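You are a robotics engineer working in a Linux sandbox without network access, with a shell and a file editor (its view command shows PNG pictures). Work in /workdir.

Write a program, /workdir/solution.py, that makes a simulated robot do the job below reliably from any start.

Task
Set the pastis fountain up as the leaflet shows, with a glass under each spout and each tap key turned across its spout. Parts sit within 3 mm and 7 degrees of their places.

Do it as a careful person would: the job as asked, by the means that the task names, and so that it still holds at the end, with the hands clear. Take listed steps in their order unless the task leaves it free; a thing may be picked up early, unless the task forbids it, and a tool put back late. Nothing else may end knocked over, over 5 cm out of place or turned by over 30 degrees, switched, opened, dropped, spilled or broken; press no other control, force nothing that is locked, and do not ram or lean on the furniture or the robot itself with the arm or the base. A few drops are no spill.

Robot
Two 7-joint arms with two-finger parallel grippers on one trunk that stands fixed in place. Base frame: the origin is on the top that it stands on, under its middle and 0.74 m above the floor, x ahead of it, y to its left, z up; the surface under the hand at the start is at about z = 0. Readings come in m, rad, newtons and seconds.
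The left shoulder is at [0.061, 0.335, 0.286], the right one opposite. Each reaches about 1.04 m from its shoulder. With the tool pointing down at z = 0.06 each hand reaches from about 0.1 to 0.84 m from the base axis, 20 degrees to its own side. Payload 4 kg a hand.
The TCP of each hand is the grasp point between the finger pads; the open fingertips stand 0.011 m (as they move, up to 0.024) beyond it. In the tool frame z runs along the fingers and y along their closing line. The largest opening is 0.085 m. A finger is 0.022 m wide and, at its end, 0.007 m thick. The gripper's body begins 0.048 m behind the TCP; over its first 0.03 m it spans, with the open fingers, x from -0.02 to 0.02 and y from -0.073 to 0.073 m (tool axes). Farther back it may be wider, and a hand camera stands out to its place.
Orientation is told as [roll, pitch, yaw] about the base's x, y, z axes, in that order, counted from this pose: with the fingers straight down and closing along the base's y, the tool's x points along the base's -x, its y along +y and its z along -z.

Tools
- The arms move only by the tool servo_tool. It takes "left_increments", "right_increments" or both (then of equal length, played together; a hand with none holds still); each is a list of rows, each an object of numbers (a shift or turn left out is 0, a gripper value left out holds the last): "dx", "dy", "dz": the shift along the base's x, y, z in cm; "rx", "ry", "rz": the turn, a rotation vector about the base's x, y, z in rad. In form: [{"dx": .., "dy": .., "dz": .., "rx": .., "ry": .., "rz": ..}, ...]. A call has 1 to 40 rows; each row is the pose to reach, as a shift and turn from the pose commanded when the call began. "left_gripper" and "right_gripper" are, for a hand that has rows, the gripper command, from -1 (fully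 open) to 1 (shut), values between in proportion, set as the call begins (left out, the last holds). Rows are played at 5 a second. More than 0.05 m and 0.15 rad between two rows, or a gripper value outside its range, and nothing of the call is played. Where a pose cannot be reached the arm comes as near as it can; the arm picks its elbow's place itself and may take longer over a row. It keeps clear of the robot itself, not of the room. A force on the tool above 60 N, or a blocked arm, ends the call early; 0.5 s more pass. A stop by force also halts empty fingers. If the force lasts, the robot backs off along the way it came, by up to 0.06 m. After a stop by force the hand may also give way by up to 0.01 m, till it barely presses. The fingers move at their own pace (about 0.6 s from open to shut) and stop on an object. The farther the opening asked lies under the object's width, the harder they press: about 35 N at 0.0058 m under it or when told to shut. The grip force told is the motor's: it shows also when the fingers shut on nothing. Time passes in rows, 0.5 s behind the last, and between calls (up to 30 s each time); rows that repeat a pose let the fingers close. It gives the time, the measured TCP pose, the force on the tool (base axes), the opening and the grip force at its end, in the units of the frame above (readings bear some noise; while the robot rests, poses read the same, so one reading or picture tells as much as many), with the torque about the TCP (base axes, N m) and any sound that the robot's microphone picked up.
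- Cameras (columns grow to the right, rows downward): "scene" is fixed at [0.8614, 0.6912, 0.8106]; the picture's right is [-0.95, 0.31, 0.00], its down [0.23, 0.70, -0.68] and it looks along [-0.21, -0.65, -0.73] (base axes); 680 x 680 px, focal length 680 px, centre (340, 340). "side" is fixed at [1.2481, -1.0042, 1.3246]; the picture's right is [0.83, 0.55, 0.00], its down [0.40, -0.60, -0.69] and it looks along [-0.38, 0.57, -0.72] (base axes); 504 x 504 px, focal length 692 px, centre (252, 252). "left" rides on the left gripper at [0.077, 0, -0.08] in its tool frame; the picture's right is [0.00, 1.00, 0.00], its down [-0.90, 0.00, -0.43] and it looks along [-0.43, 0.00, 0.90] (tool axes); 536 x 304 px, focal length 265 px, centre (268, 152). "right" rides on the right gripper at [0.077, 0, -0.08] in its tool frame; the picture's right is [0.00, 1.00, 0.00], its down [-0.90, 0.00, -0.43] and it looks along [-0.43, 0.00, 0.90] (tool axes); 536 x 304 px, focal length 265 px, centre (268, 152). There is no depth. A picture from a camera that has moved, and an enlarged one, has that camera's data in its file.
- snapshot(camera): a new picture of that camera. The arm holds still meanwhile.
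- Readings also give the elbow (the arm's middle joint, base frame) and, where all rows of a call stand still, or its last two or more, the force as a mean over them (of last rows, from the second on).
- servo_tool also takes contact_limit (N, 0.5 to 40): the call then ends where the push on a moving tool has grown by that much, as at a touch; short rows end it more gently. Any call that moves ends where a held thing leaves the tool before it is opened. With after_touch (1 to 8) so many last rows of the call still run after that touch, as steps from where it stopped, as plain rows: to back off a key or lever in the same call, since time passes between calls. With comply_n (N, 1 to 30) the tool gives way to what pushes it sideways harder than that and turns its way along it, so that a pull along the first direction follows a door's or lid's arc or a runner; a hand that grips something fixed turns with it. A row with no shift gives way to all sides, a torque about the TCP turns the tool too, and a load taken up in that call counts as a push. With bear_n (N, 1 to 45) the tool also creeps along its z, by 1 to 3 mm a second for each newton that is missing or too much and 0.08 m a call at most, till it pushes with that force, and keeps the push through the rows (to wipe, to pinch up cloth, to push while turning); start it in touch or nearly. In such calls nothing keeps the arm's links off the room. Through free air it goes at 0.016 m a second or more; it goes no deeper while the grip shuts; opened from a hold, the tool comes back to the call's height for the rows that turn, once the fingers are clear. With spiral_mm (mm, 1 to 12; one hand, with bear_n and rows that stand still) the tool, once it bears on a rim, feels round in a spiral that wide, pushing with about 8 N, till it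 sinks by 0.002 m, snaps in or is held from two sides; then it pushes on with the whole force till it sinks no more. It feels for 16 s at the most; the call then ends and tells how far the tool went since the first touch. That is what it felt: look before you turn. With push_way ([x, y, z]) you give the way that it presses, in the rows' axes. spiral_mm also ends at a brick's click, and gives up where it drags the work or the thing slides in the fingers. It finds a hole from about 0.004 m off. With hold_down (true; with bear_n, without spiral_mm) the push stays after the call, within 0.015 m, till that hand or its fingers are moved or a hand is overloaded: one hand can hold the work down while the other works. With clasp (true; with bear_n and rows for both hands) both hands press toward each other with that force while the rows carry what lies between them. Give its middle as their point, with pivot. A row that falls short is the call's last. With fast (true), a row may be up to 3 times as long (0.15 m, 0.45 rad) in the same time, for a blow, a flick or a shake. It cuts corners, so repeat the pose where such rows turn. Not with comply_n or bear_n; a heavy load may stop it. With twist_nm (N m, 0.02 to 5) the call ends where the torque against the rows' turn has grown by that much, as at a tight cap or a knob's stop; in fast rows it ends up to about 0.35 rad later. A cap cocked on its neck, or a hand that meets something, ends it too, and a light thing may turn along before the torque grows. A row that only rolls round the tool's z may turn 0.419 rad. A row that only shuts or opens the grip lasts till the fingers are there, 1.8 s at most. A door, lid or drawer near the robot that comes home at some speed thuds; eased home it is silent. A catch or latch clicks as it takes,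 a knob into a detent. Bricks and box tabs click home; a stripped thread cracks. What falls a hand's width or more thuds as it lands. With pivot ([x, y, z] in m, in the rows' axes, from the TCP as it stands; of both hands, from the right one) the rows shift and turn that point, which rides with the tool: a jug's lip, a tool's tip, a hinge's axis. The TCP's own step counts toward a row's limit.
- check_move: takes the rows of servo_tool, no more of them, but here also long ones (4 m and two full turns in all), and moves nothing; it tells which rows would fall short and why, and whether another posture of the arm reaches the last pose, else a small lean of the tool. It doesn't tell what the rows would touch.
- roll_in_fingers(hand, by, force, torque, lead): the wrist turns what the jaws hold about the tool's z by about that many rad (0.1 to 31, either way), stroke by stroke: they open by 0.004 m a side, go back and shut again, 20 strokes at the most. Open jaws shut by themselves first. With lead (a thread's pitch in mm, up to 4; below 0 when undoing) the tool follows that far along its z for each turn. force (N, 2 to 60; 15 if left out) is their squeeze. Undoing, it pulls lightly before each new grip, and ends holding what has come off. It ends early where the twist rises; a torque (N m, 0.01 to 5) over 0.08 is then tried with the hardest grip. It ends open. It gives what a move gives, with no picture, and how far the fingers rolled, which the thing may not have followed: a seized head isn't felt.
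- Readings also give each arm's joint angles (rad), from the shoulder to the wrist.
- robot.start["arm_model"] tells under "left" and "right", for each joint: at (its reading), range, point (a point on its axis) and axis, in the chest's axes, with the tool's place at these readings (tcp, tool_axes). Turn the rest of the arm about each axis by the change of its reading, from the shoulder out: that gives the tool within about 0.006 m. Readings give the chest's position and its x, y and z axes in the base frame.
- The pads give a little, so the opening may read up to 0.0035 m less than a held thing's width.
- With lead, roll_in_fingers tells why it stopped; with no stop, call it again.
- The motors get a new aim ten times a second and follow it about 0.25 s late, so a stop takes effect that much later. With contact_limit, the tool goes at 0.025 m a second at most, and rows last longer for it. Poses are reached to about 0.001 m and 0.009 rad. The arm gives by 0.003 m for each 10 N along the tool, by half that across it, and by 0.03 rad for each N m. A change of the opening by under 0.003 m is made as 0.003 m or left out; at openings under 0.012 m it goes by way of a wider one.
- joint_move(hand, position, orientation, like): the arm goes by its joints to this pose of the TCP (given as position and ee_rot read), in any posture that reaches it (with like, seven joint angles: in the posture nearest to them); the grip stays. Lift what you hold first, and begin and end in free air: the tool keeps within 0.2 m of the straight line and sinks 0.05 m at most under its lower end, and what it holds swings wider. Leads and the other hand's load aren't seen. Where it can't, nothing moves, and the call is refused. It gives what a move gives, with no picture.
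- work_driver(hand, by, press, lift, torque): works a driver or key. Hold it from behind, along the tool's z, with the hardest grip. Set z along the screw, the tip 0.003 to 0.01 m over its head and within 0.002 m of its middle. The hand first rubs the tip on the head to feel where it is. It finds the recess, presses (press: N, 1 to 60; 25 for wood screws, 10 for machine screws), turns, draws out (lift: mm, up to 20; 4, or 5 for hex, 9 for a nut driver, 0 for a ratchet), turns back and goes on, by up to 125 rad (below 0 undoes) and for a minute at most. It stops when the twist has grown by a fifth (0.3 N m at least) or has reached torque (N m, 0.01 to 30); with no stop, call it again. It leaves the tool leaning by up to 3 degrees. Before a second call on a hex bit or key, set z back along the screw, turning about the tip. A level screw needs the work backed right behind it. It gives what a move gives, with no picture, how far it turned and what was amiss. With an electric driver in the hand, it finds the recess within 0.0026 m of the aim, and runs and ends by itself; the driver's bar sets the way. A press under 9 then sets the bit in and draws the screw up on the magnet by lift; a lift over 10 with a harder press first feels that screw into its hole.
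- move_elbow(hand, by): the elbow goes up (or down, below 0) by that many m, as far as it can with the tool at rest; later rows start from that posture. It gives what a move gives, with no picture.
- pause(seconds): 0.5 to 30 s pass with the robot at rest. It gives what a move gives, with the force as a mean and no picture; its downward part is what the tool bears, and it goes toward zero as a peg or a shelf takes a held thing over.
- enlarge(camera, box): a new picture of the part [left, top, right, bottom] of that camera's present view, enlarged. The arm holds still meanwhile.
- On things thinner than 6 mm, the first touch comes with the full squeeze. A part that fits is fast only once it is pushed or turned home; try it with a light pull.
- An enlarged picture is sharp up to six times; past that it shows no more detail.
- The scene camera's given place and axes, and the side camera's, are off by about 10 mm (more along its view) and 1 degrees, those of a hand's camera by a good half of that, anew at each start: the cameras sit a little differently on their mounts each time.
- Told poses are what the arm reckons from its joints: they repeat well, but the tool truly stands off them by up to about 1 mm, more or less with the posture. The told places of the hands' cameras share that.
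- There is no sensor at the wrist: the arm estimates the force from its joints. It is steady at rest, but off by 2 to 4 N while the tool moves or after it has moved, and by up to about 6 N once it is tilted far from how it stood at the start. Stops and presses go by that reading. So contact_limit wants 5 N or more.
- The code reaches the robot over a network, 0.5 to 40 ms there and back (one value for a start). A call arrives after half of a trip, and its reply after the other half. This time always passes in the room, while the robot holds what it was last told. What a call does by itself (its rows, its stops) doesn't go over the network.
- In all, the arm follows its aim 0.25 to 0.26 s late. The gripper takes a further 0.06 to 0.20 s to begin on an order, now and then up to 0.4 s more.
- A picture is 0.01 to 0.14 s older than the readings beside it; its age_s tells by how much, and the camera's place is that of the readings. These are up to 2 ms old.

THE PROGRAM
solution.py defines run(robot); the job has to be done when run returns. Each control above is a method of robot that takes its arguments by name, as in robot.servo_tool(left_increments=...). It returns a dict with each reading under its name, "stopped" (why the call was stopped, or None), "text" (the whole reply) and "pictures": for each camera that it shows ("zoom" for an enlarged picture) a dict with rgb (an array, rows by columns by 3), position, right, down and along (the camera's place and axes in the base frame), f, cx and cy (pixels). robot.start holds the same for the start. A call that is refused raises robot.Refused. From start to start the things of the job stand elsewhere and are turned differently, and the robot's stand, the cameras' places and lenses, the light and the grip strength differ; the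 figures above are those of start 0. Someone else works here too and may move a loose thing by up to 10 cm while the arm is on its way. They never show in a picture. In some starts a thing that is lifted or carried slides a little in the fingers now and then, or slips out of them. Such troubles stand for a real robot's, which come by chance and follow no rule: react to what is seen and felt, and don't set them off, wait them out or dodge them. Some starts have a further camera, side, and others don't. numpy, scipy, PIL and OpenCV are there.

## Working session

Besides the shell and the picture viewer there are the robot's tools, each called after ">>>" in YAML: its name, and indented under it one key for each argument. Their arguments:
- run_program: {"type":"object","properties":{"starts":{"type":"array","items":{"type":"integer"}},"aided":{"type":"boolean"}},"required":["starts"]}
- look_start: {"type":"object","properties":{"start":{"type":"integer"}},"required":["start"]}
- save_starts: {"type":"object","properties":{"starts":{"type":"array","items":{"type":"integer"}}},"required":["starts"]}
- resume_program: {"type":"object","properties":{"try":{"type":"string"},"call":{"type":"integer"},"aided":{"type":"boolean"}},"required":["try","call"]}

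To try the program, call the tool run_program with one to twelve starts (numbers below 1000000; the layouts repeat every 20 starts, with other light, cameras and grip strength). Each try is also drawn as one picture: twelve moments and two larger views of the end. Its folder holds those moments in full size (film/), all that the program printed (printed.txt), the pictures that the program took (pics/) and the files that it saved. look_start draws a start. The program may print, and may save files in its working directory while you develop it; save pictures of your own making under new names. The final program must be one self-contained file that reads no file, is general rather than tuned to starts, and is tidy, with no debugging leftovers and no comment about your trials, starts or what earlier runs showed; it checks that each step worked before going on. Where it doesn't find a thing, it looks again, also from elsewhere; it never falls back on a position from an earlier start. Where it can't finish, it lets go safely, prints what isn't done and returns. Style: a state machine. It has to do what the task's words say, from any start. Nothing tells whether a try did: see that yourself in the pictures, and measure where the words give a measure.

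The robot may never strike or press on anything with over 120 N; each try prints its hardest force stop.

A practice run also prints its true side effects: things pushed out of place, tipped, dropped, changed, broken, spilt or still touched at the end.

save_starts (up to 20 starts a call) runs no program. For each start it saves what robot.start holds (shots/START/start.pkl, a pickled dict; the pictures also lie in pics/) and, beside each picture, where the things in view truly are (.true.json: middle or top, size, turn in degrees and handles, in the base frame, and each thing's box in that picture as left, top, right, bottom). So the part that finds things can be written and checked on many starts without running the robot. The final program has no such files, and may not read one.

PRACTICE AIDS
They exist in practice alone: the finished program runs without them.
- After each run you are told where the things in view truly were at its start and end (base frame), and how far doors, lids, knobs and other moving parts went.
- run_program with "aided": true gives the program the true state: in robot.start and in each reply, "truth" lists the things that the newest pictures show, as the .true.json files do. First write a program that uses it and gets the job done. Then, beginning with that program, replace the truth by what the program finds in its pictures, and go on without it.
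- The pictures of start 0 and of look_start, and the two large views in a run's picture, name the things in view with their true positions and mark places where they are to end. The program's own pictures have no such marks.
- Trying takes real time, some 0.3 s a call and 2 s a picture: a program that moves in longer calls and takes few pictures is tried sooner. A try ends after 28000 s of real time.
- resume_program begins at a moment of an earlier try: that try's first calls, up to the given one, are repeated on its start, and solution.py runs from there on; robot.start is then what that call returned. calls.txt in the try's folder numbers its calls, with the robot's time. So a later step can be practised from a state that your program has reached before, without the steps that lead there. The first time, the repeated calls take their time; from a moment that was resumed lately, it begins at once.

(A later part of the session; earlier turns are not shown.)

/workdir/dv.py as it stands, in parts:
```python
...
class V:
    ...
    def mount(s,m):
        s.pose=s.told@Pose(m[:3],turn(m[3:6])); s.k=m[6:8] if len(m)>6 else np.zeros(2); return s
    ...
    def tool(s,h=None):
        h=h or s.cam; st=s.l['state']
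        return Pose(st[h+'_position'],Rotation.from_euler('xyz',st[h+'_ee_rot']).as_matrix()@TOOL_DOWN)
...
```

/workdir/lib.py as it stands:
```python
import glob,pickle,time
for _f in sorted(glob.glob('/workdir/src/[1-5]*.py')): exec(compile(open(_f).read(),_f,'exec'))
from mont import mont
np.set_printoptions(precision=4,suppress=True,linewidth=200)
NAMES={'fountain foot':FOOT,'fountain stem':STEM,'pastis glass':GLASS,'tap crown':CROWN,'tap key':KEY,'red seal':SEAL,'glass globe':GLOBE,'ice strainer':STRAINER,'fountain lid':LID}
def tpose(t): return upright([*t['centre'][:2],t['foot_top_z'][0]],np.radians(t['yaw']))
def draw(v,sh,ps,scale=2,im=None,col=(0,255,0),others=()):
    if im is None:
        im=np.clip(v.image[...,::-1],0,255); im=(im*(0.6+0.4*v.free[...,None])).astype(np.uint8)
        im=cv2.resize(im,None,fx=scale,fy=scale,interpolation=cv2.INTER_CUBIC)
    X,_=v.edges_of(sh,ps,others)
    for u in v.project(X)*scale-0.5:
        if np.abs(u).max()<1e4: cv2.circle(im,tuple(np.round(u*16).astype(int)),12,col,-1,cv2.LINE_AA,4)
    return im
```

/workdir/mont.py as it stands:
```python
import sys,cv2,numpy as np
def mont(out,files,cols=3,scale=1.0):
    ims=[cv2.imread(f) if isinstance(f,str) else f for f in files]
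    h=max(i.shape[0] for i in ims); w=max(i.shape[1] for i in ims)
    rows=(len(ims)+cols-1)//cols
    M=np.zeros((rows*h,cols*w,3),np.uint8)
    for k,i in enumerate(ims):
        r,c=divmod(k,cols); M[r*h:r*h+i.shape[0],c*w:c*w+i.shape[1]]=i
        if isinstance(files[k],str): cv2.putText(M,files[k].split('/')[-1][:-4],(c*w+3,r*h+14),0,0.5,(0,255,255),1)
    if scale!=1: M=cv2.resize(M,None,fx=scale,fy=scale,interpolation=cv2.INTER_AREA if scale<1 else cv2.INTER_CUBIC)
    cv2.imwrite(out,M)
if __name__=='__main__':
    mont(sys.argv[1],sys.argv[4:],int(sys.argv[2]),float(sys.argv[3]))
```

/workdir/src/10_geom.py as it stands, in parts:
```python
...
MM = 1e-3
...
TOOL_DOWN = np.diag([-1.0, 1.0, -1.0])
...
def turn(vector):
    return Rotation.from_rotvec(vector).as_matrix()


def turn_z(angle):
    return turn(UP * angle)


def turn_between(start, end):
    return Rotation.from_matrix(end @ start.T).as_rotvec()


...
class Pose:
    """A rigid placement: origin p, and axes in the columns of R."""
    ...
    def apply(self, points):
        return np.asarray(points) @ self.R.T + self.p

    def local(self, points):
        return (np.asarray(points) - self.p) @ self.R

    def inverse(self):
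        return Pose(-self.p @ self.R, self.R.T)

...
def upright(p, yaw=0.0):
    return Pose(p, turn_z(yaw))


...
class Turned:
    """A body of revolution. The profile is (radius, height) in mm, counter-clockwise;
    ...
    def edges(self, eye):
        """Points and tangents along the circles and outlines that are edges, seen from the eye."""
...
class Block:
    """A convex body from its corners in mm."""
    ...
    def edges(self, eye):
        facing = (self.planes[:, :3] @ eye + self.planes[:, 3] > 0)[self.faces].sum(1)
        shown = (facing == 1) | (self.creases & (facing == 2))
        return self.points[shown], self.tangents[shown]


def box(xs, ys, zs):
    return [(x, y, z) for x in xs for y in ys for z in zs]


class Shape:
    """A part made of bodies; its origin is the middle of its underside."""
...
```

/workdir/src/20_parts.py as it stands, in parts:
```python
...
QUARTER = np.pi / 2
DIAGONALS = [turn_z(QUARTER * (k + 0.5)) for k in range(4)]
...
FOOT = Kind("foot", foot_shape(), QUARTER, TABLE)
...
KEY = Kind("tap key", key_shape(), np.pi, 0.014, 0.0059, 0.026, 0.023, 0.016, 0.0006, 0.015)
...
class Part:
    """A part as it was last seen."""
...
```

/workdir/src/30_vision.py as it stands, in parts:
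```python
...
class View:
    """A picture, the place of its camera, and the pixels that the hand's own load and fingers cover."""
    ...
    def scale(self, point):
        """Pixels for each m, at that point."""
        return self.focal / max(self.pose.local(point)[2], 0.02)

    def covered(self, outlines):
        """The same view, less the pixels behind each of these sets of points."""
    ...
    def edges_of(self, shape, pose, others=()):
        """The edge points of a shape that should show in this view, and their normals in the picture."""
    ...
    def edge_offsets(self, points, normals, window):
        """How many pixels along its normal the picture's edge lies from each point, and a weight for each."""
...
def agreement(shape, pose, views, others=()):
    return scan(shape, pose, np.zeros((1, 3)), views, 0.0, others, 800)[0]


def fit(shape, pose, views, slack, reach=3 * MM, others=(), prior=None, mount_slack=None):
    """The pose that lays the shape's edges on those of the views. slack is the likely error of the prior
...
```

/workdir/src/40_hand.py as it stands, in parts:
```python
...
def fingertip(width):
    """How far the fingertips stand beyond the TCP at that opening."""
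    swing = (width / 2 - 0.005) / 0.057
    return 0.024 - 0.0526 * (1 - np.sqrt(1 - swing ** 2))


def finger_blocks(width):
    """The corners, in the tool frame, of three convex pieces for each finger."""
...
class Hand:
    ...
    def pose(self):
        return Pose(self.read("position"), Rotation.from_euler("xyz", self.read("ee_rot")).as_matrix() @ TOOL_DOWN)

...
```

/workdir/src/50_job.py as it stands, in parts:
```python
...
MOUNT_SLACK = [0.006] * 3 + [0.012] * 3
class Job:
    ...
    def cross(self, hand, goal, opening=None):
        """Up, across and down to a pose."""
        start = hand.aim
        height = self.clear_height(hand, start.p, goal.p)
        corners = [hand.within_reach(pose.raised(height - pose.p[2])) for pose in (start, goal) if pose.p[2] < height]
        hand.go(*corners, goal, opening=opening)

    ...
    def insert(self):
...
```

```bash
cd /workdir; cat runs/007_start0/printed.txt | cut -c1-260
```

```text
[9 t21.5] calibrated left 0.9228 [-0.005 -0.005 -0.001] [-0.0099  0.0139 -0.0079] [ 0.5838  0.0447 -0.    ] 1.4204
[19 t43.6] calibrated right 0.9193 [ 0.0061 -0.0037 -0.0029] [ 0.0021 -0.0078  0.0126] [ 0.5829  0.0466 -0.0001] 1.4199
[32 t69.9] examine stem 0.75 [ 0.6987 -0.1433  0.012 ] 88.5 truth [0.698, -0.144, 0.063] [0.012, 0.114] 90.0 0 err [ 0.7  0.7 -0. ]
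[39 t80.1] sight foot 0.89 [ 0.5831  0.0466 -0.0001] 81.3 truth [0.583, 0.046, 0.021] [0.0, 0.042] 81.0 0 err [ 0.1  0.6 -0.1]
[41 t81.5] load stem 0.84 [0.5829 0.0464 0.056 ] -98.6 moved [ 0.09  0.33 -0.39] [-0.3  0.4  0. ] truth [0.583, 0.046, 0.108] [0.057, 0.159] 82.0 0 err [-0.1  0.4 -1. ]
[42 t83.6] miss [ 0.1452 -0.0079  0.3286]
   |43| stopped in row 26 (right hand): the force on the tool changed by as much as was asked; the commanded pose now lies on the row's line, as far along as the tool got
[43 t89.6] insert True gap 0.6286 [-1.2 -0.1 -0.4] [0.7452 0.0921 0.6286]
[46 t91.8] verify stem 0.79 [0.5832 0.0459 0.0186] 80.7 moved [ 0.11 -0.64 -0.21] [-0.2  0.3 -0.6] truth [0.583, 0.045, 0.071] [0.02, 0.122] 81.0 0 err [ 0.2  0.9 -1.4]
[48 t94.9] examine glass 0.7 [ 0.6981 -0.2306  0.012 ] 0.0 truth [0.698, -0.232, 0.049] [0.012, 0.086] 90.0 0 err [ 0.1  1.4 -0. ]
[55 t105.1] sight foot 0.66 [ 0.583   0.0467 -0.0001] 81.3 truth [0.583, 0.046, 0.021] [0.0, 0.042] 81.0 0 err [ 0.   0.7 -0.1]
[57 t107.5] load glass 0.54 [ 0.6307 -0.0181  0.0346] -67.5 moved [ 0.84 -0.52 -0.6 ] [-0.3  0.  -0. ] truth [0.63, -0.019, 0.073] [0.036, 0.11] 90.0 0 err [ 0.7  0.9 -1.4]
[58 t109.5] miss [-0.3816  0.0654 -0.145 ]
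[59 t112.0] insert False gap -0.145 [-1.2  0.1  5.1] [-0.1169  0.0099 -0.145 ]
[62 t114.5] verify glass 0.68 [ 0.6301 -0.0184  0.0147] 81.3 moved [-0.24 -0.6  -0.77] [-0.5  0.2  0. ] truth [0.63, -0.019, 0.053] [0.016, 0.09] 90.0 0 err [ 0.1  0.6 -1.3]
[65 t121.2] examine glass 0.7 [0.5967 0.4272 0.012 ] 0.0 truth [0.596, 0.429, 0.049] [0.012, 0.086] 86.0 0 err [ 0.7 -1.8 -0. ]
[72 t133.1] sight foot 0.8 [ 0.5835  0.0446 -0.0001] 81.3 truth [0.583, 0.046, 0.021] [0.0, 0.042] 81.0 0 err [ 0.5 -1.4 -0.1]
[74 t135.6] load glass 0.65 [0.5371 0.1087 0.0353] 67.5 moved [ 1.37 -0.2   0.12] [ 0. -0.  0.] truth [0.537, 0.11, 0.073] [0.035, 0.11] 86.0 0 err [ 0.1 -1.3  0.3]
[75 t137.6] miss [-0.3941 -0.1371  0.1773]
   |76| stopped in row 9 (left hand): the force on the tool changed by as much as was asked; the commanded pose now lies on the row's line, as far along as the tool got
[76 t139.9] insert True gap 0.2773 [ 0.8 -0.7  0.2] [ 0.1059 -0.2371  0.2773]
[79 t142.1] verify glass 0.72 [0.5362 0.1086 0.0157] 81.3 moved [ 0.09 -0.38  0.14] [ 0.1 -0.1 -0. ] truth [0.536, 0.11, 0.053] [0.016, 0.09] 85.0 0 err [ 0.2 -1.4 -0.3]
[82 t148.5] examine glass 0.67 [ 0.6986 -0.3211  0.012 ] 0.0 truth [0.698, -0.322, 0.049] [0.012, 0.086] 90.0 0 err [ 0.6  0.9 -0. ]
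[89 t160.0] sight foot 0.83 [ 0.5829  0.0469 -0.0001] 81.4 truth [0.583, 0.046, 0.021] [0.0, 0.042] 81.0 0 err [-0.1  0.9 -0.1]
[91 t162.4] load glass 0.64 [ 0.5193 -0.0008  0.0345] -67.4 moved [ 0.75  0.02 -0.71] [-0.1 -0.1 -0. ] truth [0.519, -0.002, 0.072] [0.035, 0.11] 90.0 0 err [ 0.3  1.2 -0.5]
[92 t164.4] miss [-0.0996  0.1818  0.0539]
   |93| stopped in row 10 (right hand): the force on the tool changed by as much as was asked; the commanded pose now lies on the row's line, as far along as the tool got
[93 t167.0] insert True gap -0.3461 [-1.2  0.5  2.5] [-0.5996 -0.1182 -0.3461]
[96 t169.3] verify glass 0.69 [ 0.5181 -0.0011  0.0147] 81.4 moved [-0.46 -0.5  -0.83] [-0.3  0.  -0. ] truth [0.518, -0.002, 0.053] [0.016, 0.09] 90.0 0 err [ 0.1  0.9 -1.3]
[99 t175.5] examine glass 0.67 [0.5072 0.434  0.012 ] 0.0 truth [0.507, 0.435, 0.049] [0.012, 0.086] 86.0 0 err [ 0.2 -1.  -0. ]
[107 t188.5] sight foot 0.7 [ 0.5839  0.0446 -0.0001] 81.5 truth [0.583, 0.046, 0.021] [0.0, 0.042] 81.0 0 err [ 0.9 -1.4 -0.1]
[109 t191.0] load glass 0.64 [0.6492 0.0914 0.0345] 67.4 moved [ 1.37 -0.91 -0.38] [-0.  0.  0.] truth [0.648, 0.093, 0.072] [0.035, 0.109] 86.0 0 err [ 1.2 -1.6 -0.5]
[110 t193.0] miss [-0.3629 -0.4221 -0.2909]
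   |111| stopped in row 10 (left hand): the force on the tool changed by as much as was asked; the commanded pose now lies on the row's line, as far along as the tool got
[111 t195.7] insert True gap 0.1118 [ 1.9 -0.7 -0.1] [-0.0095 -0.2846  0.1118]
[114 t197.9] verify glass 0.71 [0.6482 0.0924 0.0159] 81.5 moved [-0.06  0.24  0.37] [ 0.1 -0.1  0. ] truth [0.647, 0.094, 0.053] [0.016, 0.09] 86.0 0 err [ 1.2 -1.6 -0.1]
[117 t204.8] examine crown 0.74 [ 0.556  -0.1812  0.0119] -0.0 truth [0.555, -0.182, 0.035] [0.012, 0.058] 90.0 0 err [ 1.   0.8 -0.1]
[124 t217.5] sight stem 0.79 [0.5832 0.0461 0.0188] 81.3 truth [0.583, 0.045, 0.071] [0.02, 0.122] 81.0 0 err [ 0.2  1.1 -1.2]
[126 t218.9] load crown 0.73 [0.5847 0.046  0.1345] -98.6 moved [ 0.87 -0.41 -1.38] [0.2 0.3 0. ] truth [0.584, 0.045, 0.159] [0.136, 0.182] 82.0 0 err [ 0.7  1.  -1.5]
[127 t220.9] miss [-0.1573 -0.0883 -0.1687]
[128 t224.9] insert False gap -0.9687 [ 0.  -0.3  4.1] [ 0.0427  0.0117 -0.9687]
[131 t227.6] verify crown 0.72 [0.5831 0.0462 0.1067] 81.5 moved [-0.1   0.02 -0.79] [-0.   0.3  0. ] truth [0.583, 0.046, 0.131] [0.108, 0.154] 82.0 0 err [ 0.1  0.2 -1.3]
[134 t234.7] examine tap key 0.7 [0.6824 0.3662 0.014 ] 85.9 truth [0.682, 0.367, 0.033] [0.014, 0.051] 86.0 0 err [ 0.4 -0.8 -0. ]
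[141 t246.6] sight crown 0.83 [0.5833 0.0442 0.1074] 81.5 truth [0.583, 0.046, 0.131] [0.108, 0.154] 82.0 0 err [ 0.3 -1.8 -0.6]
[143 t247.9] load tap key 0.41 [0.6319 0.0791 0.1452] 126.4 moved [ 0.46 -0.27 -0.91] [0.1 0.1 0. ] truth [0.631, 0.08, 0.165] [0.146, 0.183] 127.0 1 err [ 0.9 -0.9 -0.8]
[144 t249.9] miss [ 0.2197 -0.4114  0.2793]
[145 t254.5] insert False gap -1.9204 [ 3.5 -1.1  0.6] [ 0.3977  0.1466 -1.9204]
[148 t256.5] verify tap key 0.92 [0.6309 0.0797 0.1142] 126.7 moved [-0.65 -0.16 -1.17] [-0.3 -0.2  0.2] truth [0.631, 0.081, 0.135] [0.116, 0.153] 127.0 0 err [-0.1 -1.3 -1.8]
[151 t263.6] examine tap key 0.77 [ 0.6158 -0.3162  0.014 ] 89.7 truth [0.615, -0.317, 0.033] [0.014, 0.051] 90.0 0 err [ 0.8  0.8 -0. ]
[158 t275.5] sight crown 0.81 [0.5833 0.0457 0.1074] 81.1 truth [0.583, 0.046, 0.131] [0.108, 0.154] 81.0 0 err [ 0.3 -0.3 -0.6]
[160 t276.8] load tap key 0.33 [ 0.6194 -0.0038  0.1459] -143.8 moved [ 0.5  -0.59 -0.17] [0. 0. 0.] truth [0.618, -0.004, 0.165] [0.147, 0.184] 36.0 0 err [ 1.4  0.2 -1.1]
[161 t278.8] miss [ 0.0083 -0.0127  0.0263]
[162 t283.3] insert False gap -1.9716 [ 0.6 -0.7  2.4] [ 0.7641 -0.189  -1.9716]
[165 t285.4] verify tap key 0.45 [ 0.6193 -0.0022  0.1147] 35.4 moved [ 0.72  0.63 -0.69] [-0.3  0.4 -0.7] truth [0.611, -0.007, 0.135] [0.116, 0.153] 36.0 0 err [ 8.3  4.8 -1.3]
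[167 t289.3] examine tap key 0.7 [ 0.556  -0.3165  0.014 ] 89.7 truth [0.555, -0.317, 0.033] [0.014, 0.051] 90.0 0 err [ 1.   0.5 -0. ]
[174 t301.6] sight crown 0.32 [0.583  0.0471 0.1074] 81.5 truth [0.583, 0.046, 0.131] [0.108, 0.154] 73.0 0 err [-0.   1.1 -0.6]
[176 t302.9] load tap key 0.44 [0.5352 0.0133 0.1461] -53.8 moved [ 0.32  1.11 -0.41] [0.2 0.2 0. ] truth [0.535, 0.012, 0.165] [0.147, 0.184] 126.0 0 err [ 0.2  1.3 -0.9]
[177 t304.9] miss [-0.3326  0.2548 -0.0997]
   |178| stopped in row 12 (right hand): the force on the tool changed by as much as was asked; the commanded pose now lies on the row's line, as far along as the tool got
[178 t307.9] insert True gap 9.5923 [-0.5 -1.1  0.7] [-0.0109 -0.4346  9.5923]
   |179| the right tool went since the first touch: [-0.0016, -0.0013, -0.0053]
   |179| stopped in row 3 (right hand): it sank and bears again, or is held from two sides; the commanded pose is now the measured one
[179 t312.1] spiral gap 2.0991 [-0.3 -0.1  1. ] [-1.674  -1.7032  2.0991]
insert: the tap key does not go in
```

View /workdir/runs/007_start0/film.png

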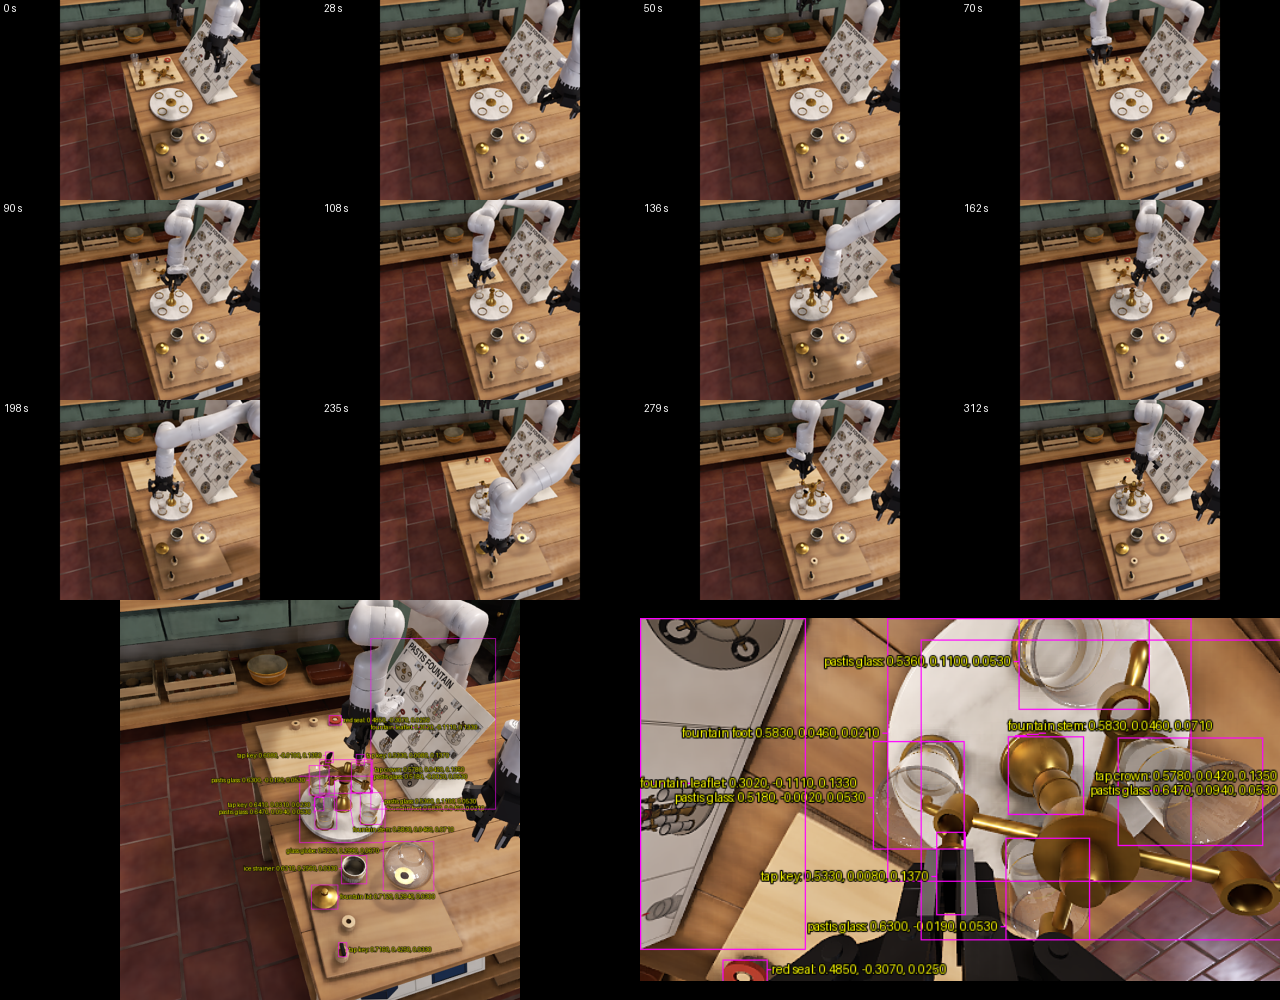

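```bash
cd /workdir && ls runs/007_start0/pics | head -30 && cat runs/007_start0/pics/003_zoom.json && cat >> lib.py <<'E'
import json,os
KINDS={k.name:k for k in NAMES.values()}
def unpack(d):
    p=dict(d['picture']); p['rgb']=cv2.imdecode(p['rgb'],1); v=View(p,Pose(*d['mount'])); v.free=cv2.imdecode(d['free'],0); v.picture=p; return v
def load(run):
    d=glob.glob(f'/workdir/runs/{run}_*')[0]; L=pickle.load(open(d+'/log.pkl','rb'))
    for l in L:
        l['views']=[unpack(v) for v in l['views']]
        for k in ('pose','before','foot'):
            if l.get(k): l[k]=Pose(*l[k])
        if 'kind' in l: l['kind']=KINDS[l['kind']]
        l['others']=[Part(KINDS[n],Pose(p,R)) for n,p,R in l.get('others',[])]
    return L
def pic(run,n):
    f=glob.glob(f'/workdir/runs/{run}_*/pics/{n:03d}_*.png')[0]; j=json.load(open(f[:-3]+'json')); j['rgb']=cv2.imread(f)[...,::-1].copy(); return j
E
python3 - <<'E'
from lib import *
L=load('007')
ims=[draw(l['views'][0],l['kind'].shape,l['pose'],1,others=l['others']) for l in L if l['tag']!='survey']
print(len(ims))
mont('tmp/a.png',[ims[i] for i in (0,1,2,3,4,5,6,7,20,21,22,23,24,25,26,27,29,30,31,33)],4,0.9)
E
```

```text
000_left.json
000_left.png
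000_right.json
000_right.png
000_scene.json
000_scene.png
000_side.json
000_side.png
004_zoom.json
004_zoom.png
006_zoom.json
006_zoom.png
009_zoom.json
009_zoom.png
011_zoom.json
011_zoom.png
016_zoom.json
016_zoom.png
019_zoom.json
019_zoom.png
021_zoom.json
021_zoom.png
024_zoom.json
024_zoom.png
029_zoom.json
029_zoom.png
032_zoom.json
032_zoom.png
036_zoom.json
036_zoom.pngcat: runs/007_start0/pics/003_zoom.json: No such file or directory
Traceback (most recent call last):
  File "<stdin>", line 2, in <module>
NameError: name 'load' is not defined. Did you mean: 'float'?
```

View /workdir/tmp/a.png

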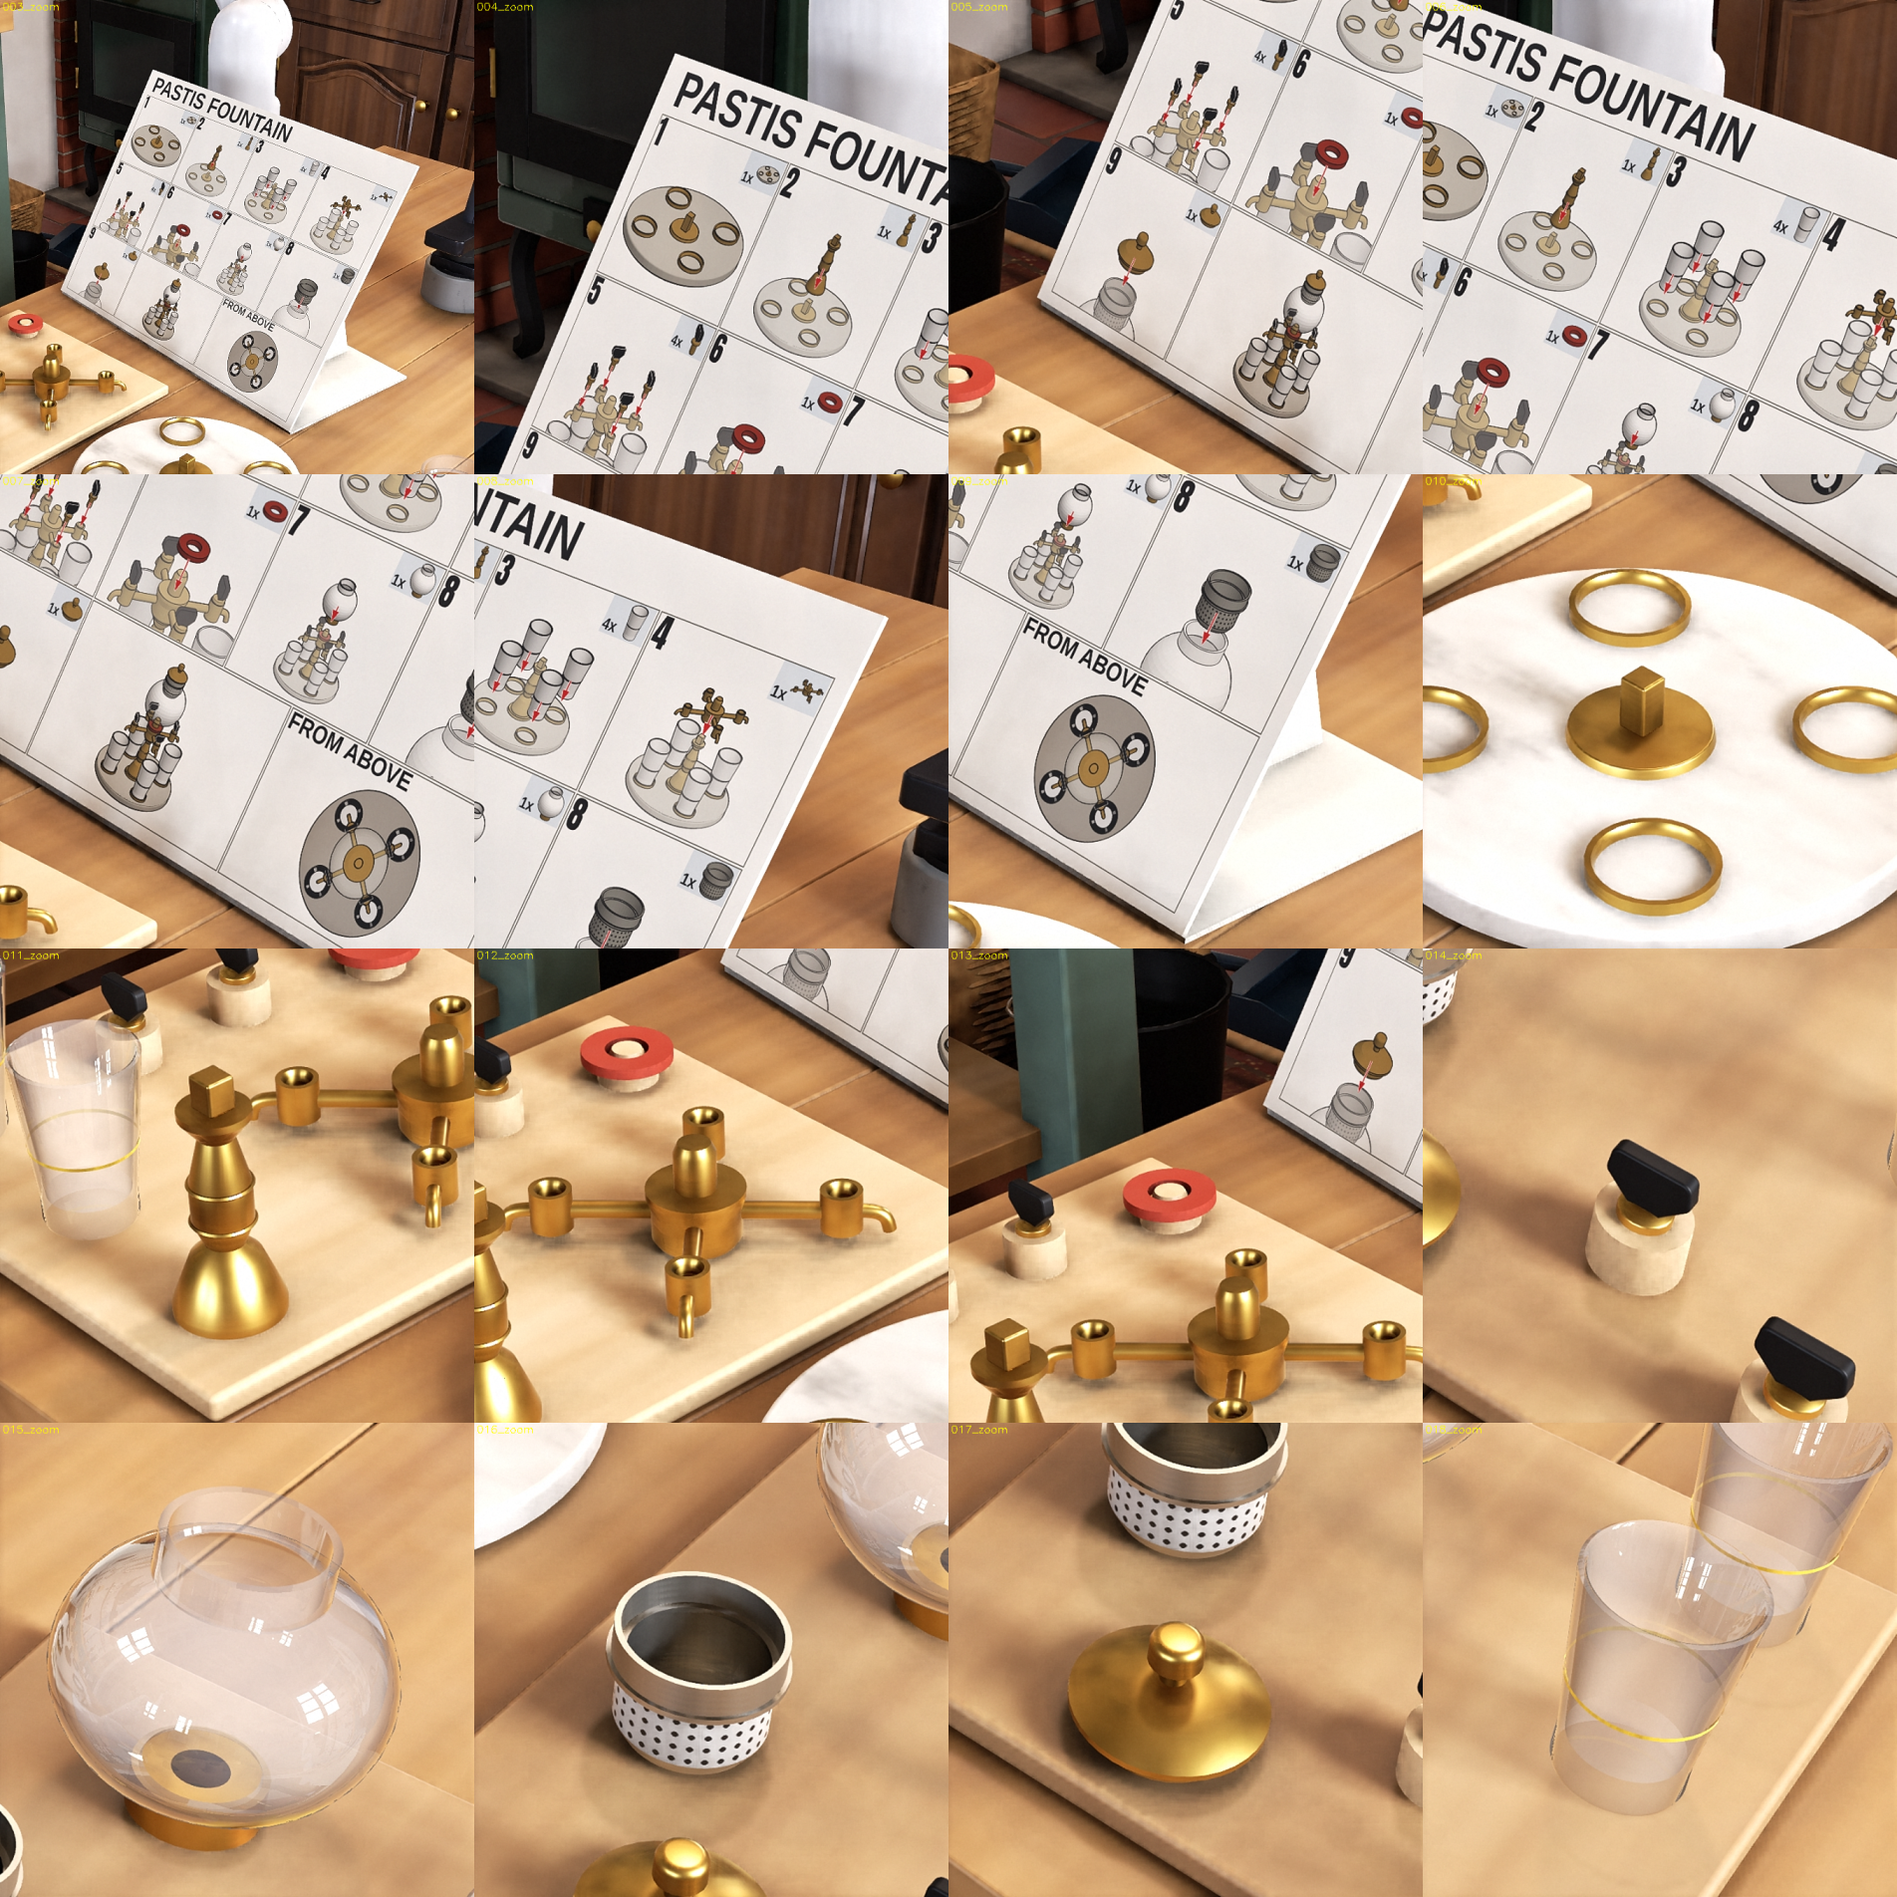

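```bash
cd /workdir && cat runs/007_start0/pics/004_zoom.json | tr -d ' \n'; echo; cat >> lib.py <<'E'
import json,os
KINDS={k.name:k for k in NAMES.values()}
def unpack(d):
    p=dict(d['picture']); p['rgb']=cv2.imdecode(p['rgb'],1); v=View(p,Pose(*d['mount'])); v.free=cv2.imdecode(d['free'],0); v.picture=p; return v
def load(run):
    d=glob.glob(f'/workdir/runs/{run}_*')[0]; L=pickle.load(open(d+'/log.pkl','rb'))
    for l in L:
        l['views']=[unpack(v) for v in l['views']]
        for k in ('pose','before','foot'):
            if l.get(k): l[k]=Pose(*l[k])
        if 'kind' in l: l['kind']=KINDS[l['kind']]
        l['others']=[Part(KINDS[n],Pose(p,R)) for n,p,R in l.get('others',[])]
    return L
def pics(run):
    out=[]
    for f in sorted(glob.glob(f'/workdir/runs/{run}_*/pics/*_zoom.png')):
        j=json.load(open(f[:-3]+'json')); j['rgb']=cv2.imread(f)[...,::-1].copy(); out.append(j)
    return out
E
python3 - <<'E'
from lib import *
L=load('007')
ims=[draw(l['views'][0],l['kind'].shape,l['pose'],1,others=l['others']) for l in L if l['tag']!='survey']
print(len(ims))
mont('tmp/a.png',[ims[i] for i in (0,1,2,3,5,6,7,20,21,22,23,24,25,26,27,31)],4,0.9)
E
```

```text
{"position":[0.4825,0.163,0.2792],"right":[0.0008,1.0,-0.0002],"down":[0.9024,-0.0006,0.4308],"along":[0.4308,-0.0004,-0.9024],"f":332.7,"cx":336.4,"cy":183.4,"age_s":0.122}
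35
```

View /workdir/tmp/a.png

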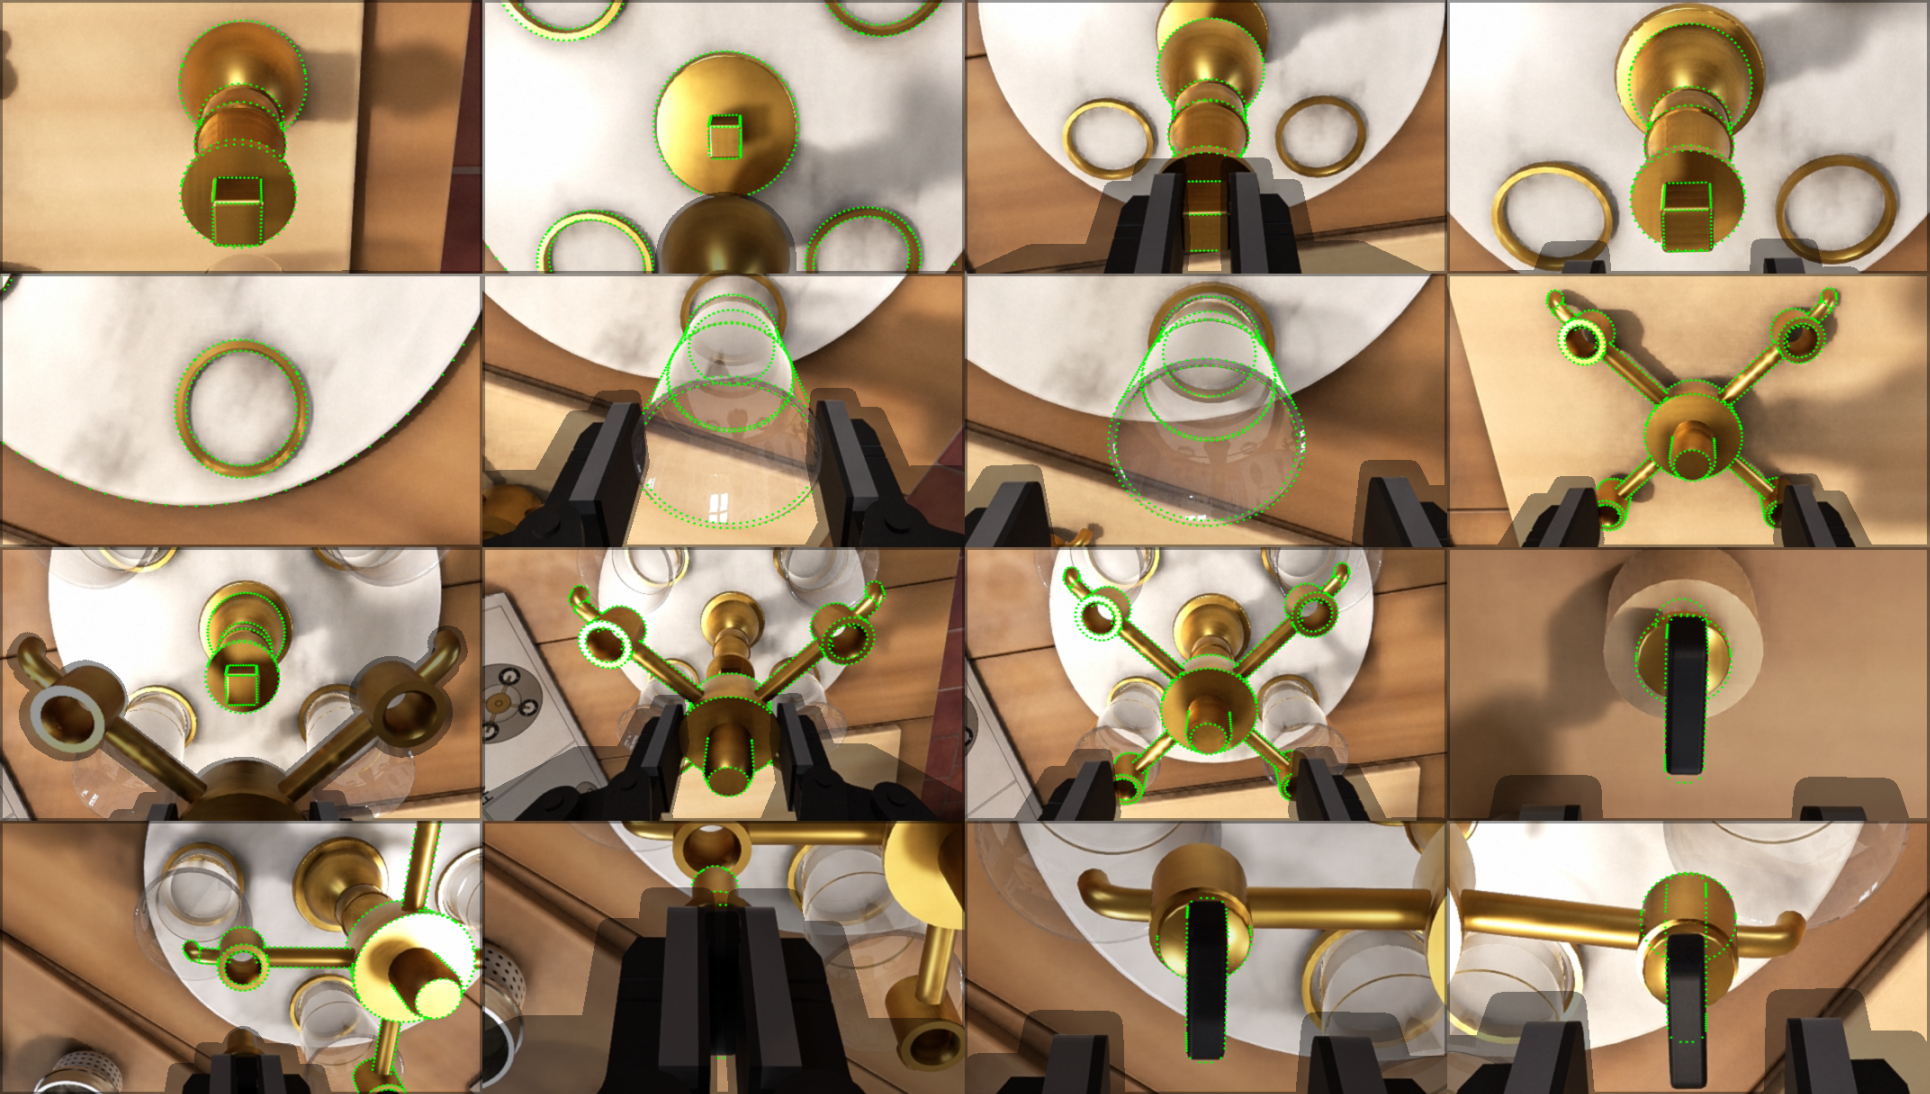

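```bash
cd /workdir && cat > tmp/t3.py <<'E'
import sys; sys.path.insert(0,'/workdir')
from lib import *
from scipy.optimize import least_squares
P=pics('007')
M={0:[-0.005,-0.005,-0.001,-0.0099,0.0139,-0.0079],1:[0.0061,-0.0037,-0.0029,0.0021,-0.0078,0.0126]}
for h in (0,1):
    m=np.array(M[h]); mount=Pose(m[:3],turn(m[3:])); obs=[]
    for p in P[4*h:4*h+4]:
        v=View(p,mount); ps=upright([0.583,0.046,0],1.42)
        for r in (4e-3,2e-3): ps=fit(FOOT.shape,ps,[v],[.01]*3+[.05]*3,r)
        print(h,round(agreement(FOOT.shape,ps,[v]),2),v.pose.p,ps.p*1000,turn_between(turn_z(1.42),ps.R)*1000)
        obs.append((v.told,v.pose.inverse()@ps))
    def res(x):
        r=[]
        for told,c in obs:
            ps=told@Pose(x[:3],turn(x[3:6]))@c
            r+=[(ps.p-[x[6],x[7],0])/0.0004,turn_between(turn_z(x[8]),ps.R)/0.002]
        return np.concatenate(r+[x[:6]/MOUNT_SLACK])
    s=least_squares(res,np.r_[m,0.583,0.046,1.42],x_scale=0.001); print(s.x); print(s.fun[:-6].reshape(-1,6)*[.4,.4,.4,2,2,2])
E
python3 tmp/t3.py
```

```text
0 0.95 [0.4776 0.158  0.2779] [583.8328  44.6137  -0.0488] [ 0.1474 -0.2861  0.0884]
0 0.94 [0.4777 0.0193 0.2775] [583.7988  44.6928   0.0105] [-0.0863  0.7545  0.7056]
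0 0.91 [ 0.585  -0.0628  0.2783] [583.7865  44.7311   0.0039] [0.1238 1.1854 0.8681]
0 0.89 [0.6911 0.0356 0.2779] [583.8122  44.5804  -0.3953] [-1.3137 -0.6913  0.4149]
[-0.0047 -0.005  -0.0011 -0.0101  0.0126 -0.0067  0.5838  0.0447  1.4189]
[[-0.1144 -0.0527  0.1194 -0.4813 -0.4975 -0.4314]
 [ 0.0715  0.0264  0.0916 -0.7146  0.5449  0.1856]
 [ 0.0237  0.0921  0.0962  0.2903  0.5402  0.3495]
 [ 0.0192 -0.0659 -0.3027 -0.6614 -0.5601 -0.1038]]
1 0.92 [ 0.4766 -0.0683  0.2802] [583.059   47.1199  -0.5449] [-3.4541 -2.8005 -1.1069]
1 0.96 [0.4795 0.0689 0.2804] [583.0795  46.2634  -0.465 ] [-4.9874 -3.2873 -1.9743]
1 0.91 [0.5866 0.1486 0.2808] [582.7372  46.3929  -0.6246] [1.0218 3.6583 0.2366]
1 0.88 [0.6847 0.0499 0.2802] [582.922   46.5377  -0.4124] [ 6.3123  2.9014 -0.3611]
[ 0.0047 -0.0031 -0.0033  0.0038 -0.0031  0.0129  0.5829  0.0466  1.4209]
[[-0.1132  0.4952  0.3876  0.9093 -1.0977 -0.2905]
 [ 0.1502 -0.3642 -0.1326 -0.6138 -1.5898 -1.1784]
 [-0.1701 -0.1226 -0.2424  3.0362 -0.5737  1.0399]
 [ 0.1331 -0.0084 -0.0211  2.2282  0.5901  0.4289]]
```

```bash
cd /workdir && cat > modelfit.py <<'E'
from lib import *
from scipy.spatial import cKDTree
def modelfit(fn,g,items,sig=0.5,windows=(2,1.2,0.8,0.5,0.4,0.4)):
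    """items: [view, pose, slack, others]"""
    g=np.array(g,float); g0=g.copy(); priors=[it[1] for it in items]; n=len(g); N=n+6*len(items)
    for w in windows:
        sh=fn(g); per=[fn(g+0.1*e) for e in np.eye(n)]; A=[];b=[];W=[];S=[]
        for k,(v,ps,sl,others) in enumerate(items):
            X,nm=v.edges_of(sh,ps,others); px=max(2,w*MM*v.scale(ps.apply(sh.middle)))
            off,st=v.edge_offsets(X,nm,px); q=v.pose.local(X)
            push=(v.focal/q[:,2:]*np.c_[nm,-(nm*q[:,:2]).sum(1)/q[:,2]])@v.pose.R.T
            J=np.zeros((len(X),N)); J[:,n+6*k:n+6*k+6]=np.c_[push,np.cross(X-ps.p,push)]
            eye=ps.local(v.pose.p)
            for i,s2 in enumerate(per):
                Y=np.vstack([bd.edges(eye)[0] for bd in s2.bodies]); Y=ps.apply(Y); d,j=cKDTree(Y).query(X)
                J[:,i]=np.where(d<1.2e-3,((Y[j]-X)*push).sum(1)/0.1,0)
            A.append(J);b.append(off);W.append(st);S.append(np.full(len(X),px/4))
        A,b,W,S=map(np.concatenate,(A,b,W,S))
        K=np.r_[np.full(n,1.0)*sig,np.concatenate([it[2] for it in items])]**-2.
        dr=np.r_[g-g0,np.concatenate([np.r_[it[1].p-p.p,turn_between(p.R,it[1].R)] for it,p in zip(items,priors)])]
        x=np.zeros(N)
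        for _ in range(10):
            t=W/(1+((A@x-b)/S)**2); x=np.linalg.solve(A.T@(t[:,None]*A)+np.diag(K),A.T@(t*b)-K*dr)
        g=g+x[:n]
        for k,it in enumerate(items): d=x[n+6*k:n+6*k+6]; it[1]=Pose(it[1].p+d[:3],turn(d[3:])@it[1].R)
    return g
E
cat > tmp/t4.py <<'E'
import sys; sys.path.insert(0,'/workdir')
from modelfit import *
np.set_printoptions(precision=2)
M={'l':[-0.0047,-0.005,-0.0011,-0.0101,0.0126,-0.0067],'r':[0.0047,-0.0031,-0.0033,0.0038,-0.0031,0.0129]}
M={k:Pose(m[:3],turn(m[3:])) for k,m in M.items()}
L=load('007'); P=pics('007')
for l in L:
    for v in l['views']: v.mount=M['l' if v.mount.p[0]<0 else 'r']
items=[[View(p,M['lr'[i//4]]),upright([0.583,0.046,0],1.42),[.002]*3+[.005]*3,()] for i,p in enumerate(P[:8])]
items+=[[l['views'][0],l['pose'],[.002]*3+[.003]*3,l['others']] for l in L if l.get('kind') is FOOT]
L0=pickle.load(open('runs/003_start0/log.pkl','rb'))
items+=[[View(L0[i],M[L0[i]['cam'][0]]),upright([0.583,0.046,0],1.42),[.002]*3+[.003]*3,()] for i in (15,45)]
for it in items: it[1]=fit(FOOT.shape,it[1],[it[0]],it[2],4e-3,it[3])
def foot(g):
    ring=[(g[0],16,1),(g[1],16,1),(g[1],g[2]),(g[3],g[2])]
    return Shape(Turned([(0,0),(114,0),(114,g[4]),(g[5],16),(0,16)],spacing=6),Turned([(0,16),(g[6],16,1),(g[7],g[8]),(0,g[8])]),Block(box((-g[9],g[9]),(-g[9],g[9]),(g[8],g[10]))),*(Turned(ring,Pose(R[:,0]*80*MM)) for R in DIAGONALS))
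print(modelfit(foot,[20.3,23.9,20.7,21.5,13.7,112.2,28,26.9,19.6,5.5,42],items))
for it in items: print(it[1].p*1000,turn_between(turn_z(1.42),it[1].R)*1000)
for l in L:
    if l['tag'] in('examine','verify'):
        ps=fit(l['kind'].shape,l['pose'],l['views'],[.003]*3+[1e-4,1e-4,0.02],2e-3,l['others'])
        print(l['tag'],l['kind'].name,'l' if l['views'][0].mount.p[0]<0 else 'r',ps.p*1000)
E
python3 tmp/t4.py
```

```text
[ 20.38  23.92  20.6   21.37  13.41 112.45  27.9   26.83  19.37   5.49  42.45]
[583.62  44.59  -0.26] [-0.01 -0.13 -1.51]
[583.81  44.63  -0.28] [-0.66  1.16 -0.87]
[583.85  44.72  -0.28] [-0.5   0.48 -0.71]
[583.84  44.64  -0.71] [-0.7  -1.16 -0.97]
[582.72  47.09   0.04] [ 0.34 -0.63  0.62]
[582.98  46.28  -0.48] [-0.53 -0.81 -0.29]
[582.75  46.52  -0.61] [3.1  0.11 1.44]
[583.05  46.55  -0.42] [ 2.09 -0.24  1.39]
[582.87  46.7   -0.41] [ 2.76 -1.54  0.59]
[582.79  46.52  -1.02] [ 0.48  0.72 -0.26]
[583.32  44.6   -0.45] [-0.12 -0.16 -1.64]
[582.67  46.85  -0.68] [-0.01 -0.42  2.33]
[583.76  44.86  -0.68] [-0.4   0.8  -0.04]
[582.44  47.03  -0.64] [1.19 1.22 1.34]
[583.6   44.67  -0.21] [1.2  1.31 0.39]
examine stem r [ 698.11 -143.98   10.93]
verify stem r [582.77  46.17  19.55]
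examine glass r [ 697.76 -231.19   11.59]
verify glass r [629.66 -18.91  14.83]
examine glass l [596.68 427.37  11.67]
verify glass l [536.06 108.65  15.78]
examine glass r [ 698.24 -321.7    11.59]
verify glass r [517.59  -1.62  14.86]
examine glass l [507.1  434.07  12.  ]
verify glass l [648.06  92.42  15.99]
examine crown r [ 555.29 -181.63   11.47]
verify crown r [582.53  46.1  107.01]
examine tap key l [682.28 367.25  11.87]
verify tap key l [630.61  79.81 113.81]
examine tap key r [ 615.06 -317.65   11.7 ]
verify tap key r [618.77  -1.76 114.9 ]
examine tap key r [ 555.29 -318.03   11.16]
```

```bash
cd /workdir && cat > tmp/t5.py <<'E'
import sys; sys.path.insert(0,'/workdir')
from modelfit import *
np.set_printoptions(precision=2)
M={'l':[-0.0047,-0.005,-0.0011,-0.0101,0.0126,-0.0067],'r':[0.0047,-0.0031,-0.0033,0.0038,-0.0031,0.0129]}
M={k:Pose(m[:3],turn(m[3:])) for k,m in M.items()}
L=load('007')
for l in L:
    for v in l['views']: v.mount=M['l' if v.mount.p[0]<0 else 'r']
items=[[l['views'][0],l['pose'],[.002]*2+[.0003,.002,.002,.03],l['others']] for l in L if l.get('kind') is KEY and l['tag'] in('examine','verify') and l['score']>0.6]
items[1][1].p[2]=0.116
L0=pickle.load(open('runs/003_start0/log.pkl','rb'))
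items+=[[View(L0[i],M['r']),upright([x,-0.317,0.014],QUARTER),[.002]*2+[.0003,.002,.002,.03],()] for i,x in ((23,.615),(25,.555))]
L1=pickle.load(open('runs/004_start0/log.pkl','rb'))
for i in (40,42):
    st=L1[i]['state']; tool=Pose(st['right_position'],Rotation.from_euler('xyz',st['right_ee_rot']).as_matrix()@TOOL_DOWN)
    v=View(L1[i],M['l']).covered(tool.apply(b) for b in finger_blocks(st['right_width']))
    ps=tool@Pose([0,0,0.023+fingertip(0.006)],TOOL_DOWN); ps=fit(KEY.shape,ps,[v],[.003]*3+[.01]*3,5e-3)
    items.append([v,ps,[.002]*3+[.01]*3,()])
def key(g):
    wing=[(g[0],g[1],g[2]),(g[3],g[1],g[4]),(g[5],g[1],g[6]),(g[0]-.4,g[7],g[2]+1),(g[3]-1.1,g[7],g[4]+.3),(g[5]-.9,g[7],g[6]-1.1)]
    return Shape(Turned([(0,0),(3.4,0),(4.7,2.6),(4.7,16),(g[8],16),(g[8],g[9]),(0,19)],spacing=1.1),Block([q for x,y,z in wing for q in box((-x,x),(-y,y),(z,))],creases=False,spacing=1.0))
g=modelfit(key,[5.4,1.9,18.5,13,27.3,11.3,37,3,8,18.5],items,sig=1.0); print(g)
for it in items: print(it[1].p*1000)
mont('tmp/a.png',[draw(it[0],key(g),it[1],1,others=it[3]) for it in items],4,0.9)
E
python3 tmp/t5.py
```

```text
[ 4.95  2.83 18.61 12.96 26.89 11.49 34.58  2.98  7.67 17.69]
[682.21 366.42  13.89]
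[630.81  79.56 115.95]
[ 615.05 -317.24   14.08]
[ 555.26 -316.94   13.84]
[ 615.27 -316.83   14.04]
[ 555.27 -316.44   14.05]
[620.86  37.78 231.19]
[619.27  37.92 230.81]
```

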